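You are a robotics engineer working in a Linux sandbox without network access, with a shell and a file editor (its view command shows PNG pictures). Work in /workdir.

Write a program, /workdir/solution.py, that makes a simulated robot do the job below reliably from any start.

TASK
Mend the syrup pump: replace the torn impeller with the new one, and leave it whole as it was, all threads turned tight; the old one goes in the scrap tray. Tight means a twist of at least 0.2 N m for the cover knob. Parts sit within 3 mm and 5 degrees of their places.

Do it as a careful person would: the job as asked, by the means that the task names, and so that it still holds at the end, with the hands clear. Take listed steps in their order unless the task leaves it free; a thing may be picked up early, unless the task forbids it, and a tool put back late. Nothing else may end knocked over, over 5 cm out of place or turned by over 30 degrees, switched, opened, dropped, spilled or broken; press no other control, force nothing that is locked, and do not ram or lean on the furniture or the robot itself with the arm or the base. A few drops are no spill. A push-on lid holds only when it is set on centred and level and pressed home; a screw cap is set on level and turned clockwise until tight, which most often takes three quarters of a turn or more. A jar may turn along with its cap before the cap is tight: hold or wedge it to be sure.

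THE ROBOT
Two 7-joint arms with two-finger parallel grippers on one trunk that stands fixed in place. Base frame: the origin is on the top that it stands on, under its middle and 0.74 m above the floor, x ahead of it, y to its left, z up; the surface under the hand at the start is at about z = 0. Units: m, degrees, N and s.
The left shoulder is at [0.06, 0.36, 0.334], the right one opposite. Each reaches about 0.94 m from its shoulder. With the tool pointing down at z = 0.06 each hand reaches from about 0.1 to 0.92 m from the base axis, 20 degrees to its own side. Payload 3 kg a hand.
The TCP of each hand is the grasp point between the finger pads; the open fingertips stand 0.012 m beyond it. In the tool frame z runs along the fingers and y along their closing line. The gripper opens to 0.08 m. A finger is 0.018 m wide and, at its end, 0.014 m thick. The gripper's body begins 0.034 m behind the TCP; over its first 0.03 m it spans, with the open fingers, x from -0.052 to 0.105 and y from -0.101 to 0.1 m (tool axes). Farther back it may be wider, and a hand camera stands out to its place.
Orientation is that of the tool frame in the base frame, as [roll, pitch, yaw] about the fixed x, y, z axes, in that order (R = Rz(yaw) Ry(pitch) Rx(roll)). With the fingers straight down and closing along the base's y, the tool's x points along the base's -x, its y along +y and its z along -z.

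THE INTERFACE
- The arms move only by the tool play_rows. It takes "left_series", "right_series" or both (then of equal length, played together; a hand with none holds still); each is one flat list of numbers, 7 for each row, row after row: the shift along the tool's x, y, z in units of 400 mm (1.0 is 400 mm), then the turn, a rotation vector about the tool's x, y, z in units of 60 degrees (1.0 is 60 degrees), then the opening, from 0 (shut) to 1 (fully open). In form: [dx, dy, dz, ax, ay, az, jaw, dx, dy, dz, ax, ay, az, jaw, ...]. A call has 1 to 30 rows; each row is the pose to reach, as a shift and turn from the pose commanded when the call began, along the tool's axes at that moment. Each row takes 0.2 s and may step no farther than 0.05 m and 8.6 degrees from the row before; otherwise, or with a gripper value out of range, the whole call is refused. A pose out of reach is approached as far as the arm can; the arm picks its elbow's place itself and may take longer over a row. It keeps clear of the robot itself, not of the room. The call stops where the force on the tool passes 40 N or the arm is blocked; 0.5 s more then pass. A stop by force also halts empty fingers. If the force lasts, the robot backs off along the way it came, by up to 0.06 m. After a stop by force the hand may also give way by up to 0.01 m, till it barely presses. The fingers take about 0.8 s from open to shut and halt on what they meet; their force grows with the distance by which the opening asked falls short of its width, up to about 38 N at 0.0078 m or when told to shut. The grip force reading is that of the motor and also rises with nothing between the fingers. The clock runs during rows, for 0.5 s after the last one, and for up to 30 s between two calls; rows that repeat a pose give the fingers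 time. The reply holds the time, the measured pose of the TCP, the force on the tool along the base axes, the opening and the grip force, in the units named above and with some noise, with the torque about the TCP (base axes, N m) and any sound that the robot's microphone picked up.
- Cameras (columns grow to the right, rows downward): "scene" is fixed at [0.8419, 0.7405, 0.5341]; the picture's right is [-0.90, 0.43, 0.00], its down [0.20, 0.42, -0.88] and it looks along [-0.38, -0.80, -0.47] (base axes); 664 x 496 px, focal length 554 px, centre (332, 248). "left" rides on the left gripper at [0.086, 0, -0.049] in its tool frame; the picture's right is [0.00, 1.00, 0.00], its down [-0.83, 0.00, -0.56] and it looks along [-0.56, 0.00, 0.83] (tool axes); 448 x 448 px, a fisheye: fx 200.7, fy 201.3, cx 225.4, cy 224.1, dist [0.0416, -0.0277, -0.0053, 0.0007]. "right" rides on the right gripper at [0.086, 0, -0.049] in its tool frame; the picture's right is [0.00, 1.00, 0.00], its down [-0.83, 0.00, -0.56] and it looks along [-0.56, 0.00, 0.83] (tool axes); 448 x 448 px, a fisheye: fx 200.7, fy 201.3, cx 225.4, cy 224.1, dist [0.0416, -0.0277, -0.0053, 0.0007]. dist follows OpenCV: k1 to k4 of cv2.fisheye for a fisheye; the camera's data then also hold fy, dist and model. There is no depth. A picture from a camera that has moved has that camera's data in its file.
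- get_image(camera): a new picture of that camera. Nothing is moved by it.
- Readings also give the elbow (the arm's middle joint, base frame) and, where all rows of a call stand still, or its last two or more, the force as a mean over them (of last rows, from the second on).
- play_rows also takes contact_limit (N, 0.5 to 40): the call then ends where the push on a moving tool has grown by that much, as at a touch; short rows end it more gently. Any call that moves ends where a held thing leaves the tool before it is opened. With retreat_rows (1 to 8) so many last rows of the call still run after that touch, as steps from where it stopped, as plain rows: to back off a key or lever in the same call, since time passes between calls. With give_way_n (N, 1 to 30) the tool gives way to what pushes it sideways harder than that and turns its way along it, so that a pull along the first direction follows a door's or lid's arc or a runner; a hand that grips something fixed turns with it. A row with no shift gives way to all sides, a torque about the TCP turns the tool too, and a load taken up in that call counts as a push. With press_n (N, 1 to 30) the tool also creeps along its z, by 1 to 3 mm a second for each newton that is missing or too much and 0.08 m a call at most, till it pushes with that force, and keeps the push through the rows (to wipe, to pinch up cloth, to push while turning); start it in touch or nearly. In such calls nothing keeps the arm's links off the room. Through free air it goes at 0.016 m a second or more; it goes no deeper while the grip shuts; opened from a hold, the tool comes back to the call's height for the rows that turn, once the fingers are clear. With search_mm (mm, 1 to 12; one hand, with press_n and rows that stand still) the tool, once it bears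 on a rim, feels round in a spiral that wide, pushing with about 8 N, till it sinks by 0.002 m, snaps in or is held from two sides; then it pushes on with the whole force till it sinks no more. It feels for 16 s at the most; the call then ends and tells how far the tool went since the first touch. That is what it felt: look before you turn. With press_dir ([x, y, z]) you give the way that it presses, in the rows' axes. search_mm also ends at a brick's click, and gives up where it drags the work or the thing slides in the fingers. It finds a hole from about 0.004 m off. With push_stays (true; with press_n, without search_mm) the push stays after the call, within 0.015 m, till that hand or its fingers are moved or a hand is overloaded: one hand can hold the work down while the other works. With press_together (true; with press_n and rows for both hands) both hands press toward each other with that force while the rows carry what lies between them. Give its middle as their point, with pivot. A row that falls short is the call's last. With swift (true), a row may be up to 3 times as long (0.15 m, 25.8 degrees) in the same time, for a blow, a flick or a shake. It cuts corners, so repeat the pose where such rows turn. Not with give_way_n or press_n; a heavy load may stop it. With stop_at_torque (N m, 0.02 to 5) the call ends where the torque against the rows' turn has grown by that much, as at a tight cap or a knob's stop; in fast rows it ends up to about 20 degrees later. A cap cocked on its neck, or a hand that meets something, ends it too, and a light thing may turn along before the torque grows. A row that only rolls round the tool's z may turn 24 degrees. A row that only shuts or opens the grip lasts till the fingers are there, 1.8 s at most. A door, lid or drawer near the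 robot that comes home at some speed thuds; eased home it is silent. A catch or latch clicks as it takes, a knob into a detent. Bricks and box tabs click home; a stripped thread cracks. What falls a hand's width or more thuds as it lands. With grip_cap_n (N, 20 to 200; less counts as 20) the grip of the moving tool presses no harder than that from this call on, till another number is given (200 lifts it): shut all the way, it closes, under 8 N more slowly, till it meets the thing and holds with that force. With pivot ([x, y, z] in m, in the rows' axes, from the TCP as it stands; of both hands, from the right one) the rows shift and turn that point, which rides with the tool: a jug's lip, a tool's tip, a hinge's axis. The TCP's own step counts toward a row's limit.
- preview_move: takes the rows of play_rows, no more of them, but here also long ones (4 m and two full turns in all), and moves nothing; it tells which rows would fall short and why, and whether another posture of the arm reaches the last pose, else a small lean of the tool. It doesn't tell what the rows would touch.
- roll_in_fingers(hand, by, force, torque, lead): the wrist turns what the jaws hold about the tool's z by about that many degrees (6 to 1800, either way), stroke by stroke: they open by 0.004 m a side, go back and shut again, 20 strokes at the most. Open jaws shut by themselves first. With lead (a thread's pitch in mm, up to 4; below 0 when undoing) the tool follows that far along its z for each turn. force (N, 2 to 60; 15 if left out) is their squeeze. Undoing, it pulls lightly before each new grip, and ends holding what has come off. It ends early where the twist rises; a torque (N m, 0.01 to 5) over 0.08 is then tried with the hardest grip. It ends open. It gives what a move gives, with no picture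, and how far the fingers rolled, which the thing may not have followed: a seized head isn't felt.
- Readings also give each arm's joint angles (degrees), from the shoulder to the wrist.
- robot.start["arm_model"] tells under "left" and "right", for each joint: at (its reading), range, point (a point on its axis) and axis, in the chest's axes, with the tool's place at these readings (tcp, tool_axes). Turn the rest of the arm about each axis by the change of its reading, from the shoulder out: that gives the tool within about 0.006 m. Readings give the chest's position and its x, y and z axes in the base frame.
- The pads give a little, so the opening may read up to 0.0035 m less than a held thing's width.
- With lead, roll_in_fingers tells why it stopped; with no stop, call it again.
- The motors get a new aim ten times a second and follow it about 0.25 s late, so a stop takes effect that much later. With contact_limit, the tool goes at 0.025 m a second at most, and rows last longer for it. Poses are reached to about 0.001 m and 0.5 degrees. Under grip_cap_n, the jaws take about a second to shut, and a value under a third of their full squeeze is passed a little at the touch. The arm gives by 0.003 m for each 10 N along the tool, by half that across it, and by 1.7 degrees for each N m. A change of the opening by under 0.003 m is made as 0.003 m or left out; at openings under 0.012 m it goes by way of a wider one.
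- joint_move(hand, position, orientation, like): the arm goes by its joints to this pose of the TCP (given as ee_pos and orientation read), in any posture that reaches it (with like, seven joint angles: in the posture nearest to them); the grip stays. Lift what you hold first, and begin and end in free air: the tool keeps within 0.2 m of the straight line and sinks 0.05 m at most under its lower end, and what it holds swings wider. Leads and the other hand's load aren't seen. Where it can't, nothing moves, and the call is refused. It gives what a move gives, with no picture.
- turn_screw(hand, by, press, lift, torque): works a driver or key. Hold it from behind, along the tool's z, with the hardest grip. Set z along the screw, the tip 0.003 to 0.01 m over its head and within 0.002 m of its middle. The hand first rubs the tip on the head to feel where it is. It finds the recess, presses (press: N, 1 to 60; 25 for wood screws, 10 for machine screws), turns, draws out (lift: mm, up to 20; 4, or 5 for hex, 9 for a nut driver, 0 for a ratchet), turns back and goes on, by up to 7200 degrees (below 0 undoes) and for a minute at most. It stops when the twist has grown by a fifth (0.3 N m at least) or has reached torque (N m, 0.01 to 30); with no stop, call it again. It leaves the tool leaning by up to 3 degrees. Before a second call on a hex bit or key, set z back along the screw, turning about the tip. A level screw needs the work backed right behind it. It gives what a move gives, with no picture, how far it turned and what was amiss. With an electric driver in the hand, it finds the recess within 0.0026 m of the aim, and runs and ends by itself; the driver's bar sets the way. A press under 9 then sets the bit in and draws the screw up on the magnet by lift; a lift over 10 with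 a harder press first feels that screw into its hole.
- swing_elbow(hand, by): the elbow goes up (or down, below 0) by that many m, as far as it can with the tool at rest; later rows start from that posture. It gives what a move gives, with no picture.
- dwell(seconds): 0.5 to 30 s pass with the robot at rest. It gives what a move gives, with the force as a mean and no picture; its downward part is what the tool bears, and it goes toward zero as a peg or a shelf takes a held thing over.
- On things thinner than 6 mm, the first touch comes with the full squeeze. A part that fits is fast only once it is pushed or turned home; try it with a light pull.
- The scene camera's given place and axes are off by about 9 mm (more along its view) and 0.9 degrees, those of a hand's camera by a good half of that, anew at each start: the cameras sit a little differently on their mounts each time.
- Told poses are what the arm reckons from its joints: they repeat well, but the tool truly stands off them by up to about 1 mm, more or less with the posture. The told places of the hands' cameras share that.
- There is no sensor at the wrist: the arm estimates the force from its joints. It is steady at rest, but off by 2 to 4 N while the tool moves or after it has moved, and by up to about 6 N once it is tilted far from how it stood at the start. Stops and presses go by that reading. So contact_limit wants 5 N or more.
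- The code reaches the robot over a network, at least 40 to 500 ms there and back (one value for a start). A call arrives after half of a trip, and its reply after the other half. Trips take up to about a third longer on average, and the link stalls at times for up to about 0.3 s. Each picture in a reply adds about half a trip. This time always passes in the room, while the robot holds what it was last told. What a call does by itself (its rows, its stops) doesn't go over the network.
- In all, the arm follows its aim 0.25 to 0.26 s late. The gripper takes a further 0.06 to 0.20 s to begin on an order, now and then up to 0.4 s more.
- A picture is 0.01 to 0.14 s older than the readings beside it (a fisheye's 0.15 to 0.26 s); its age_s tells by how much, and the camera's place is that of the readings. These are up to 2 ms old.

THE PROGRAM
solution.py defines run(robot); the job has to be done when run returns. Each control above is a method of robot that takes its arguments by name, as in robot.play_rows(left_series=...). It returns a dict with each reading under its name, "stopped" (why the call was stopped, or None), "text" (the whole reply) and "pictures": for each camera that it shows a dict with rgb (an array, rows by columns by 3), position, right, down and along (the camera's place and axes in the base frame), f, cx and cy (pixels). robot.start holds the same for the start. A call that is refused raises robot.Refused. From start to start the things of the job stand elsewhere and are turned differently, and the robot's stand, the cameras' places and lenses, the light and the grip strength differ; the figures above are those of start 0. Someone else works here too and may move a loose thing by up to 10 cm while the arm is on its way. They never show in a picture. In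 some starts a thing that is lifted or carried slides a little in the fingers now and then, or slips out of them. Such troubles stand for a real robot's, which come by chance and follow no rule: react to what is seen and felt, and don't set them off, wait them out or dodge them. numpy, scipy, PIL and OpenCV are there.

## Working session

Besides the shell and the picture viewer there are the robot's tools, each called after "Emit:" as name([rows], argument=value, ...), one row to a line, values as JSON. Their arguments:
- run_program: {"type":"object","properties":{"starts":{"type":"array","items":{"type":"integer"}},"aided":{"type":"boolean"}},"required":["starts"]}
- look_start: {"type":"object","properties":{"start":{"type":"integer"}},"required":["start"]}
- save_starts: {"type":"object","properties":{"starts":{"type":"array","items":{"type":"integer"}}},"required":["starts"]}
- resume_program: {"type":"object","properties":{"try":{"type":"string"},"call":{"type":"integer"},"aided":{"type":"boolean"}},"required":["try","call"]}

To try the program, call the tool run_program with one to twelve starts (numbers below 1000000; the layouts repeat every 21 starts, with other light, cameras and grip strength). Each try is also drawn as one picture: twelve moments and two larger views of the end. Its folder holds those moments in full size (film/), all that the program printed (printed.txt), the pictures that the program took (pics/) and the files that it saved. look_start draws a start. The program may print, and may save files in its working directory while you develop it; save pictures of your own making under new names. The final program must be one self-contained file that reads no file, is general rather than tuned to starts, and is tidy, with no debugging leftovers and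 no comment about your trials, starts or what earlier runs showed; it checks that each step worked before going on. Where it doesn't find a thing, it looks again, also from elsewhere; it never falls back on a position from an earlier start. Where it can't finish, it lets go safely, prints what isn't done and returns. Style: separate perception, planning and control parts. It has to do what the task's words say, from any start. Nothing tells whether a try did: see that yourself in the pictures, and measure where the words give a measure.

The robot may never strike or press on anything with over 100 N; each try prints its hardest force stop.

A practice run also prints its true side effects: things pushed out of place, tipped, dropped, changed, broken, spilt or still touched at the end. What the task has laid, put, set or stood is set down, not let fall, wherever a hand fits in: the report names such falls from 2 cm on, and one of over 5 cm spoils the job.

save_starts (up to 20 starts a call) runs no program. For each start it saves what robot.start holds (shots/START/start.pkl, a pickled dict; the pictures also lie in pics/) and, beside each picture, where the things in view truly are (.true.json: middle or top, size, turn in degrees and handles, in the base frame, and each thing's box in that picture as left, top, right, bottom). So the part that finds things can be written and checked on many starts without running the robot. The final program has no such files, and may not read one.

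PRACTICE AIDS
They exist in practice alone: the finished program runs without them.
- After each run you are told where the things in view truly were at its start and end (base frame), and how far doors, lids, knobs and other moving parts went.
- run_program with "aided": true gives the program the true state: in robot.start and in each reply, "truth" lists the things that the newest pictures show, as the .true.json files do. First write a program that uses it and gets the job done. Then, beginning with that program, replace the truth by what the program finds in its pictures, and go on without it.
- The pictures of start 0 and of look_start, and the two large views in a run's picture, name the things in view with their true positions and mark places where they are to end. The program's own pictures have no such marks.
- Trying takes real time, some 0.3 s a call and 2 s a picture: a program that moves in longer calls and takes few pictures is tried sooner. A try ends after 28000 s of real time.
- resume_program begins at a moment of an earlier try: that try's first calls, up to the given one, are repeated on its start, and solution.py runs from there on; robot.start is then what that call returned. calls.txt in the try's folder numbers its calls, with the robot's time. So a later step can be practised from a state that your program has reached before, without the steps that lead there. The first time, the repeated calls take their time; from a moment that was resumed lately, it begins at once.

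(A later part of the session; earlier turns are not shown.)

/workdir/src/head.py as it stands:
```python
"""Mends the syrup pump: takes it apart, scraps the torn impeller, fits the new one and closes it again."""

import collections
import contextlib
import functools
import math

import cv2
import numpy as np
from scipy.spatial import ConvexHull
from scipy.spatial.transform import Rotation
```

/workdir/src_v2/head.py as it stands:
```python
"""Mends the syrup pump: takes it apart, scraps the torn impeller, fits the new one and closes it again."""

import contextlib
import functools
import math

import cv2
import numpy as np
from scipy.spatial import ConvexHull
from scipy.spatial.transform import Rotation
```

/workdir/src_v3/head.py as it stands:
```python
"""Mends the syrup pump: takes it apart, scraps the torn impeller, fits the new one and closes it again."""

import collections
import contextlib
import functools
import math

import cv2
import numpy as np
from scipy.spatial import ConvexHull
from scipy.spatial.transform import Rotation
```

```bash
cd /workdir && ls && wc -l src/*.py && cat build.sh
```

```text
D.pkl
X.pkl
base.py
build.sh
clean.py
dev.py
dev2.py
devdrop.py
devflip.py
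devreach.py
devtail.py
devx.py
dv.py
e1.py
e2.py
layouts.txt
lg.sh
m0r.pkl
mont.py
pics
runs
sf2.py
sf3.py
shapefit.py
shots
solution.py
src
src_v1
src_v2
src_v3
st.py
start0
t1.py
t2.py
t3.py
t4.py
v
  201 src/a_geom.py
  216 src/b_parts.py
   91 src/c_view.py
  129 src/d_fit.py
  262 src/e_see.py
  284 src/f_plan.py
  186 src/g_arm.py
  417 src/h_job.py
   13 src/head.py
 1799 total
#!/bin/bash
cd /workdir
python3 - "$@" <<'P'
import sys,glob
parts=[open('src/head.py').read().rstrip()]+[open(f).read().strip() for f in sorted(glob.glob('src/?_*.py'))]
s='\n\n\n'.join(parts)+'\n'
open('clean.py','w').write(s)
for a in sys.argv[1:]: s+=open(a).read()
open('solution.py','w').write(s)
P
python3 -c "import ast;ast.parse(open('solution.py').read())"
```

```bash
cd /workdir && cat src/head.py src/a_geom.py src/b_parts.py src/c_view.py
```

```text
"""Mends the syrup pump: takes it apart, scraps the torn impeller, fits the new one and closes it again."""

import collections
import contextlib
import functools
import math

import cv2
import numpy as np
from scipy.spatial import ConvexHull
from scipy.spatial.transform import Rotation


# ---------------------------------------------------------------------------
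# Geometry
# ---------------------------------------------------------------------------

UP = np.array([0.0, 0.0, 1.0])


def frame(position=(0, 0, 0), rotation=None):
    """A 4 x 4 pose from a position and a rotation matrix."""
    pose = np.eye(4)
    pose[:3, 3] = position
    if rotation is not None:
        pose[:3, :3] = rotation
    return pose


def turn(axis, degrees):
    return Rotation.from_euler(axis, degrees, degrees=True).as_matrix()


def upright(x, y, z, yaw=0.0):
    return frame((x, y, z), turn("z", yaw))


def nudge(step):
    """A pose from a shift (m) and a rotation vector (degrees)."""
    return frame(step[:3], cv2.Rodrigues(np.radians(np.asarray(step[3:6], float)))[0])


def step_of(pose):
    """The shift and the rotation vector of a pose."""
    return np.r_[pose[:3, 3], Rotation.from_matrix(pose[:3, :3]).as_rotvec(degrees=True)]


def inverse(pose):
    return frame(-pose[:3, :3].T @ pose[:3, 3], pose[:3, :3].T)


def apply(pose, points):
    return np.asarray(points, float) @ pose[:3, :3].T + pose[:3, 3]


def shifted(pose, shift):
    """The pose moved along the base's axes."""
    return frame(shift) @ pose


def raised(pose, height):
    return shifted(pose, (0, 0, height))


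def turned(pose, degrees):
    """The pose turned about the vertical through its origin."""
    return frame(pose[:3, 3], turn("z", degrees) @ pose[:3, :3])


def unit(vectors):
    return vectors / np.maximum(np.linalg.norm(vectors, axis=-1, keepdims=True), 1e-12)


def wrap(angle, period=360.0):
    return (angle + period / 2) % period - period / 2


def heading(pose):
    return math.degrees(math.atan2(pose[1, 0], pose[0, 0]))


def lean(pose):
    """The angle between a pose's z axis and the vertical."""
    return math.degrees(math.acos(np.clip(pose[2, 2], -1, 1)))


def gap(a, b):
    """The level distance between two poses."""
    return float(np.linalg.norm(a[:2, 3] - b[:2, 3]))


def ring(radius, centre=(0, 0), sides=24, phase=0.0):
    angles = np.radians(phase) + np.arange(sides) * 2 * np.pi / sides
    return np.c_[np.cos(angles), np.sin(angles)] * radius + centre


def oblong(length, width, corner=0.0):
    """The outline of a rectangle with rounded corners."""
    corners = [(i * (length / 2 - corner), j * (width / 2 - corner)) for i in (-1, 1) for j in (-1, 1)]
    return np.vstack([ring(corner, c, 16) for c in corners]) if corner else np.array(corners)


def loft(*layers):
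    """The points of (outline, height) layers."""
    return np.vstack([np.c_[outline, np.full(len(outline), z)] for outline, z in layers])


def prism(outline, low, high):
    return loft((outline, low), (outline, high))


def block(xs, ys, zs):
    return np.array([(x, y, z) for x in xs for y in ys for z in zs], float)


class Solid:
    """The convex hull of some points. A mark has edges but hides nothing; a bulk only hides."""

    def __init__(self, points, colour, role="body"):
        self.hull = ConvexHull(points)
        self.corners = self.hull.points[self.hull.vertices]
        self.planes = np.unique(self.hull.equations.round(7), axis=0)
        self.colour, self.role = colour, role
        self.centre = self.corners.mean(0)
        self.radius = np.linalg.norm(self.corners - self.centre, axis=1).max()

    def edges(self, spacing):
        """Rows of point, direction, both faces' normals and the length that the point stands for."""
        hull, rows = self.hull, []
        for i, neighbours in enumerate(hull.neighbors):
            for j in neighbours[neighbours > i]:
                first, second = hull.equations[i, :3], hull.equations[j, :3]
                if first @ second < 0.9999:
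                    a, b = hull.points[np.intersect1d(hull.simplices[i], hull.simplices[j])]
                    length = np.linalg.norm(b - a)
                    count = max(1, round(length / spacing))
                    rows += [np.r_[a + (b - a) * (k + 0.5) / count, (b - a) / length, first, second, length / count]
                             for k in range(count)]
        return np.array(rows)

    def skin(self, spacing):
        """Points all over the surface."""
        points = []
        for a, b, c in self.hull.points[self.hull.simplices]:
            count = math.ceil(np.linalg.norm([b - a, c - a, c - b], axis=1).max() / spacing)
            u, v = np.triu_indices(count + 1)
            points.append(a + np.outer(u, b - a) / count + np.outer(count - v, c - a) / count)
        return np.vstack(points)

    def entry(self, origin, rays):
        """How far each unit ray runs before it enters."""
        result = np.full(len(rays), np.inf)
        offset = self.centre - origin
        near = offset @ offset - (rays @ offset) ** 2 < self.radius ** 2
        if near.any():
            slope = rays[near] @ self.planes[:, :3].T
            slope[slope == 0] = 1e-12
            run = -(self.planes[:, :3] @ origin + self.planes[:, 3]) / slope
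            enter = np.where(slope < 0, run, -np.inf).max(1)
            leave = np.where(slope > 0, run, np.inf).min(1)
            result[near] = np.where((enter < leave) & (enter > 0), enter, np.inf)
        return result

    def distance(self, points):
        """A lower bound of each point's distance; negative inside."""
        return (points @ self.planes[:, :3].T + self.planes[:, 3]).max(1)


class Shape:
    """A rigid thing made of convex solids, with sample points along its edges."""

    def __init__(self, solids, spacing=0.002):
        self.solids = solids
        self.bodies = [s for s in solids if s.role != "mark"]
        rows = []
        for solid in solids:
            if solid.role != "bulk":
                edges = solid.edges(spacing)
                rows.append(edges[edges[:, 2] > solid.centre[2]] if solid.role == "mark"
                            else edges[self.exposed(solid, edges)])
        rows = np.vstack(rows) if rows else np.zeros((0, 13))
        self.points, self.tangents, self.first, self.second = (rows[:, k:k + 3] for k in (0, 3, 6, 9))
        self.lengths = rows[:, 12]
        self.sharp = (self.first * self.second).sum(1) < 0.6
        self.corners = np.vstack([s.corners for s in self.bodies])

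    def skin(self):
        points = np.vstack([s.skin(0.004) for s in self.bodies])
        return points[np.unique((points / 0.005).round(), axis=0, return_index=True)[1]]

    def core(self):
        """Points all through the inside."""
        spans = zip(self.corners.min(0) + 0.001, self.corners.max(0))
        points = block(*(np.arange(low, high, 0.003) for low, high in spans))
        return points[self.distance(points) < 0]

    def exposed(self, solid, edges):
        """Which edges of a solid are neither buried in the others nor flush with them."""
        others = [s for s in self.bodies if s is not solid]
        points, first, second = edges[:, :3], edges[:, 6:9], edges[:, 9:12]
        one, two, both = (np.any([s.distance(points + 2e-4 * way) < 0 for s in others] or [points[:, 0] > 9], axis=0)
                          for way in (first - second, second - first, first + second))
        return ~(one & two) & ((one == two) | both)

    def outline(self, eye):
        """Indices of the edge points that face an eye."""
        sight = eye - self.points
        first, second = (self.first * sight).sum(1) > 0, (self.second * sight).sum(1) > 0
        return np.flatnonzero((first != second) | (self.sharp & first))

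    def distance(self, points):
        return np.min([s.distance(points) for s in self.bodies], axis=0)
# ---------------------------------------------------------------------------
# The parts. Each frame lies under the part's middle; jaws close along its y.
# ---------------------------------------------------------------------------

GREY, TEAL, DARK, BLUE, RED = range(1, 6)

WORK_X, WORK_Y = (0.26, 0.74), (-0.48, 0.48)
BOARD_TOP = 0.008
RAIL_TOP = 0.007
RAIL_PLACES = ((-0.2, 0.0), (-0.2, -0.1))
STUD_X = 0.046
BASE_TOP = 0.048
RIM_TOP = 0.084
STUD_TOP = 0.108
PUMP_LEDGES = [(-0.04, BASE_TOP), (0.04, BASE_TOP)] + [(0, z) for z in (0.066, 0.076, 0.084, 0.092, 0.1, 0.108, 0.118)]
PITCH = 0.001
TRAY_FLOOR = 0.004
FLANGE = np.vstack([ring(0.029, sides=48), ring(0.012, (STUD_X, 0)), ring(0.012, (-STUD_X, 0))])


def spun(outline, degrees):
    return outline @ turn("z", degrees)[:2, :2].T


def hole(radius, x, height, sides=24):
    return Solid(prism(ring(radius, (x, 0), sides), height - 0.0005, height), GREY, "mark")


def pump_shape():
    def pipe(radius, start, end):
        return prism(ring(radius, (0, 0.0712), 16), start, end)[:, [0, 2, 1]]

    layers = []
    for angle in np.radians([0, 30, 60, 90]):
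        inset, rise = 0.008 * (1 - np.cos(angle)), 0.008 * np.sin(angle)
        outline = oblong(0.15 - 2 * inset, 0.0997 - 2 * inset, 0.0082 - inset)
        layers += [(outline, 0.0392 + rise), (outline, 0.0094 - rise)]
    outer, inner = ring(0.029, sides=18), ring(0.0233, sides=18)
    solids = [Solid(loft(*layers), TEAL),
              Solid(prism(ring(0.026), 0.046, 0.058), TEAL, "bulk"),
              Solid(prism(outer, 0.058, 0.064), GREY, "bulk"),
              hole(0.029, 0, RIM_TOP, 36), hole(0.023, 0, RIM_TOP, 36)]
    solids += [Solid(prism(np.array([outer[k - 1], outer[k], inner[k - 1], inner[k]]), 0.064, RIM_TOP), GREY, "bulk")
               for k in range(18)]
    for side in (-1, 1):
        solids += [Solid(block((side * 0.026, side * 0.0545), (-0.008, 0.008), (0.072, RIM_TOP)), GREY),
                   Solid(pipe(0.007, side * 0.026, side * 0.0524), GREY, "bulk"),
                   Solid(pipe(0.0108, side * 0.0524, side * 0.055), GREY),
                   Solid(prism(ring(0.003, (side * STUD_X, 0), 12), RIM_TOP, STUD_TOP - 0.001), GREY)]
    return Shape(solids)


def knob_shape():
    lobes = np.vstack([ring(0.0056, (0.0093, 0), 12), ring(0.0056, (-0.0093, 0), 12), [(0, 0.0125), (0, -0.0125)]])
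    heads = [loft((o, 0.0216), (o, 0.030), (o * 0.905, 0.032)) for o in (spun(lobes, a) for a in (0, 60, 120))]
    return Shape([Solid(prism(ring(0.0082, sides=16), 0, 0.003), GREY),
                  Solid(loft((ring(0.0082, sides=16), 0.003), (ring(0.0087, sides=16), 0.0216)), DARK)]
                 + [Solid(head, DARK) for head in heads], 0.0015)


def impeller_shape(colour):
    blades = [Solid(prism(spun(oblong(0.0412, 0.003), a), 0, 0.019), colour) for a in (30, 90, 150)]
    return Shape([Solid(prism(ring(0.0089), 0, 0.036), colour), hole(0.0042, 0, 0.036, 6)] + blades, 0.0015)


def rails_shape():
    return Shape([Solid(prism(oblong(0.004, 0.06) + (x + side * 0.025, y), 0, RAIL_TOP), GREY)
                  for x, y in RAIL_PLACES for side in (-1, 1)], 0.003)


class Kind:
    """What a sort of thing looks like and how it is held.

    period is the turn that leaves it unchanged, least_score the match from which it counts as seen,
    and falls are the ways it may lie: spun about its axis by the first angle, then tipped by the second.
    """

    def __init__(self, shape, colour, period, least_score=0.6, grip=(0.0, 0.0, 0.0), falls=(), soft=False):
        self.shape, self.colour, self.period, self.least_score = shape, colour, period, least_score
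        self.grip_height, self.width, self.opening = grip
        self.falls, self.soft, self.flat = falls, soft, period == 180
        self.radius = np.linalg.norm(shape.corners[:, :2], axis=1).max()
        self.middle = UP * shape.corners[:, 2].max() / 2

    def lying(self, rotation):
        """Its pose when it is turned so and lies at the origin."""
        lowest = min((self.shape.corners @ rotation[2]).min(), 0)
        return frame(np.r_[-(rotation @ self.middle)[:2], -lowest], rotation)


FLAT_FALLS = ((90, 22), (90, 42), (22, 35), (-22, 35), (22, 62), (-22, 62), (22, 88), (-22, 88))
IMPELLER_FALLS = ((30, 90), (30, 118), (30, 35), (0, 90), (0, 180))
STUD_HOLES = [hole(0.004, STUD_X, 0.008), hole(0.004, -STUD_X, 0.008)]
BOSS = loft((ring(0.016), 0.008), (ring(0.016), 0.024), (ring(0.014), 0.026))

BOARD = Kind(Shape([Solid(prism(oblong(0.72, 0.3294, 0.012), -0.008, 0), GREY)], 0.006), GREY, 180)
RAILS = Kind(rails_shape(), None, 360)
PUMP = Kind(pump_shape(), TEAL, 180, 0.5)
TRAY = Kind(Shape([Solid(loft((oblong(0.095, 0.085, 0.008), 0), (oblong(0.1, 0.09, 0.011), 0.024)), RED)], 0.003),
            RED, 180, 0.4)
KNOB = Kind(knob_shape(), DARK, 60, 0.52, (0.0325, 0.028, 0.042), ((0, 77), (30, 77), (0, 180)))
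COVER = Kind(Shape([Solid(prism(FLANGE, 0, 0.008), GREY), Solid(BOSS, GREY)] + STUD_HOLES),
             None, 180, 0.6, (0.023, 0.032, 0.05), FLAT_FALLS + ((0, 180), (0, 130)))
PLATE = Kind(Shape([Solid(prism(FLANGE, 0, 0.008), GREY), hole(0.0105, 0, 0.008)] + STUD_HOLES),
             None, 180, 0.6, (0.011, 0.058, 0.074), FLAT_FALLS)
OLD_IMPELLER = Kind(impeller_shape(DARK), DARK, 60, 0.42, (0.0335, 0.016, 0.03), IMPELLER_FALLS, True)
NEW_IMPELLER = Kind(impeller_shape(BLUE), BLUE, 60, 0.58, (0.0335, 0.016, 0.034), IMPELLER_FALLS, True)

PAD = Shape([Solid(np.vstack([block((-0.009, 0.009), (0.0002, 0.009), (-0.0056,)),
                              block((-0.009, 0.009), (-0.0002, 0.0095), (0.0094,))]), DARK)], 0.0015)
FINGER = Shape([Solid(block((-0.009, 0.0088), (0.0096, 0.015), (0.009, -0.007)), GREY, "bulk"),
                Solid(np.vstack([block((-0.009, 0.009), (0.008, 0.016), (-0.007,)),
                                 block((-0.011, 0.011), (0.017, 0.028), (-0.024,))]), GREY, "bulk"),
                Solid(block((-0.011, 0.011), (0.012, 0.028), (-0.024, -0.04)), GREY, "bulk")])


def finger_frames(opening):
    """Where both fingers' faces lie in the tool's frame."""
    return [frame((0, opening / 2, 0)), frame((0, -opening / 2, 0), turn("z", 180))]


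class Thing:
    """One thing of the job and where it was last known to be.

    seat is its place in the pump's frame, soft_turn the turn of the jaws at which it was felt to squash.
    """

    def __init__(self, name, kind, seat=None, fitted=False):
        self.name, self.kind, self.seat, self.fitted = name, kind, seat, fitted
        self.pose, self.lost, self.soft_turn = None, False, None

    @property
    def body(self):
        return self.kind.shape, self.pose

    @property
    def toppled(self):
        return self.pose is not None and lean(self.pose) > 12

    @property
    def inverted(self):
        return self.toppled and lean(self.pose) > 150

    @property
    def opening(self):
        """How far the jaws open around it."""
        return max(self.kind.opening, 0.056 * self.toppled)


class Scene:
    """All things of the job."""

    def __init__(self):
        self.board, self.rails = Thing("board", BOARD), Thing("rails", RAILS)
        self.pump, self.tray = Thing("pump", PUMP), Thing("scrap tray", TRAY)
        self.old = Thing("torn impeller", OLD_IMPELLER, upright(0, 0, 0.064, 30), True)
        self.new = Thing("new impeller", NEW_IMPELLER, upright(0, 0, 0.064, 30))
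        self.plate = Thing("wear plate", PLATE, upright(0, 0, RIM_TOP), True)
        self.cover = Thing("cover", COVER, upright(0, 0, RIM_TOP + 0.008), True)
        self.knobs = [Thing(f"{name} knob", KNOB, upright(side * STUD_X, 0, RIM_TOP + 0.016, 30), True)
                      for name, side in (("right", -1), ("left", 1))]
        self.things = [self.board, self.rails, self.pump, self.tray, self.old, self.new,
                       self.plate, self.cover] + self.knobs

    def assembly(self):
        """The pump and all that is fitted to it."""
        return [self.pump] + [t for t in self.things if t.fitted]

    def on_pump(self, thing):
        """A fitted thing's pose in the pump's frame."""
        return thing.seat if thing.pose is None else inverse(self.pump.pose) @ thing.pose

    def set_pump(self, pose):
        for thing in self.assembly()[1:]:
            thing.pose = pose @ self.on_pump(thing)
        self.pump.pose = pose

    def seat(self, thing):
        return self.pump.pose @ thing.seat

    def note(self, thing, pose):
        """Keeps a thing's sighted pose, made exact where it stands level on its seat, the rails or the board."""
        if thing.pose is not None:
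            change = heading(inverse(pose) @ thing.pose)
            pose = pose @ upright(0, 0, 0, change - wrap(change, thing.kind.period))
        if thing is self.pump:
            self.set_pump(pose)
            return
        x, y, z = pose[:3, 3]
        thing.lost = False
        thing.fitted = (lean(pose) < 8 and thing.seat is not None and gap(pose, self.seat(thing)) < 0.004
                        and z > self.seat(thing)[2, 3] - 0.004)
        if thing.fitted:
            x, y, lowest = self.seat(thing)[:3, 3]
            z = max(z, lowest)
        level = thing.fitted or math.radians(lean(pose)) * thing.kind.radius < 0.002
        for floor in self.board.pose[2, 3] + np.array([0, RAIL_TOP * thing.kind.flat]):
            z = floor if abs(z - floor) < 0.0035 else z
        thing.pose = upright(x, y, z, heading(pose)) if level else pose

    def others(self, *things):
        return [t for t in self.things if t.pose is not None and not t.lost and t not in things]

    def admits(self, thing, pose):
        """Whether a thing can be at a pose: resting on something, and inside nothing."""
        shape, others = thing.kind.shape, self.others(self.board, *self.group(thing))
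        core, skins = apply(pose, shape.core), np.vstack([apply(t.pose, t.kind.shape.skin) for t in others])
        if any((t.kind.shape.distance(apply(inverse(t.pose), core)) < 0).mean() > 0.2
               for t in others if t is not self.tray):
            return False
        return (apply(pose, shape.corners)[:, 2].min() < self.board.pose[2, 3] + 0.006
                or shape.distance(apply(inverse(pose), skins + 0.003 * UP)).min() < 0.002)

    def group(self, thing):
        """A thing and all that moves with it."""
        return self.assembly() if thing is self.pump else [thing]
# ---------------------------------------------------------------------------
# Perception: pictures
# ---------------------------------------------------------------------------

def ramp(values, low, high):
    return np.clip((values - low) / (high - low), 0, 1).astype(np.float32)


class View:
    """One picture of a hand's fisheye camera, with the tool's pose and the camera's place on the tool."""

    def __init__(self, picture, tool, opening, mount):
        self.image = cv2.GaussianBlur(picture["rgb"].astype(np.float32), (0, 0), 0.6)
        self.tool, self.opening, self.mount = tool, opening, mount
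        self.focal = np.float32([picture["f"], picture.get("fy", picture["f"])])
        self.centre = np.float32([picture["cx"], picture["cy"]]) - 0.5
        self.lens = np.float32([*picture["dist"][::-1], 1])
        self.maps, self.fields = {}, {}

    @property
    def camera(self):
        return self.tool @ self.mount

    def pixels(self, points):
        """The pixels of points given in the camera's frame."""
        radius = np.maximum(np.hypot(points[..., 0], points[..., 1]), 1e-9)
        angle = np.minimum(np.arctan2(radius, points[..., 2]), 1.35)
        scale = angle * np.polyval(self.lens, angle ** 2) / radius
        return points[..., :2] * scale[..., None] * self.focal + self.centre

    def rays(self, pixels):
        """Unit rays through pixels, in the camera's frame."""
        flat = (np.asarray(pixels, float) - self.centre) / self.focal
        radius = np.maximum(np.linalg.norm(flat, axis=-1), 1e-9)
        angles = np.linspace(0, 1.35, 200)
        angle = np.interp(radius, angles * np.polyval(self.lens, angles ** 2), angles)
        return np.concatenate([flat * (np.sin(angle) / radius)[..., None], np.cos(angle)[..., None]], axis=-1)

    def project(self, points):
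        return self.pixels(apply(inverse(self.camera), points))

    def inside(self, pixels, margin=8):
        return np.linalg.norm(pixels - self.centre, axis=-1) < min(self.image.shape[:2]) / 2 - margin

    def clear(self, pixels):
        """Which pixels the gripper's own body leaves free."""
        rays = self.rays(pixels) @ self.mount[:3, :3].T
        return rays[..., 2] > -0.27 * rays[..., 0]

    def usable(self):
        pixels = np.indices(self.image.shape[:2])[::-1].transpose(1, 2, 0)
        return self.inside(pixels) & self.clear(pixels)

    def likeness(self, colour):
        """How much each pixel looks like one of the parts' colours, from 0 to 1."""
        if not self.maps:
            pixels = self.image[::3, ::3].reshape(-1, 3)
            plain = pixels[(pixels.min(1) > 0.75 * pixels.max(1)) & (pixels.max(1) > 40)]
            white = np.median(plain[plain.sum(1) > 0.9 * np.median(plain.sum(1))], axis=0)
            red, green, blue = np.log((self.image + 6) / (white + 6)).transpose(2, 0, 1)
            light, cool, bluish = (red + green + blue) / 3, green - red, blue - green
            self.maps = {
                GREY: ramp(light, -0.75, -0.25) * ramp(np.hypot(cool, bluish), 0.2, 0.06),
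                TEAL: ramp(cool, 0.05, 0.15) * ramp(bluish, -0.08, 0.0) * ramp(bluish, 0.35, 0.2),
                DARK: ramp(light, -0.3, -0.9) * ramp(cool, 0.16, 0.07) * ramp(cool, -0.5, -0.33),
                BLUE: ramp(bluish, 0.1, 0.4),
                RED: ramp(cool, -0.1, -0.55) * ramp(bluish, -0.5, -0.3)}
        return self.maps[colour]

    def edge_field(self, colour, blur):
        """Per pixel, the way in which a colour sets in; without a colour, the doubled way of any edge."""
        if (colour, blur) not in self.fields:
            image = cv2.GaussianBlur(self.likeness(colour) if colour else self.image, (0, 0), blur)
            down, right = np.gradient(image * 2.1 * blur, axis=(0, 1))
            field = right + 1j * down
            if not colour:
                field = (field ** 2).mean(2)
                field *= np.tanh(np.sqrt(abs(field)) / 12) / (abs(field) + 1e-9)
            self.fields[colour, blur] = np.dstack([field.real, field.imag]) * self.usable[..., None]
        return self.fields[colour, blur]

    def fingers(self, shape, mount=None):
        """Both fingers as bodies in the camera's frame."""
        to_camera = inverse(self.mount if mount is None else mount)
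        return [(shape, to_camera @ f) for f in finger_frames(self.opening)]

    def bodies(self, bodies):
        """Bodies given in the base frame, in the camera's frame."""
        to_camera = inverse(self.camera)
        return [(shape, to_camera @ pose) for shape, pose in bodies]
```

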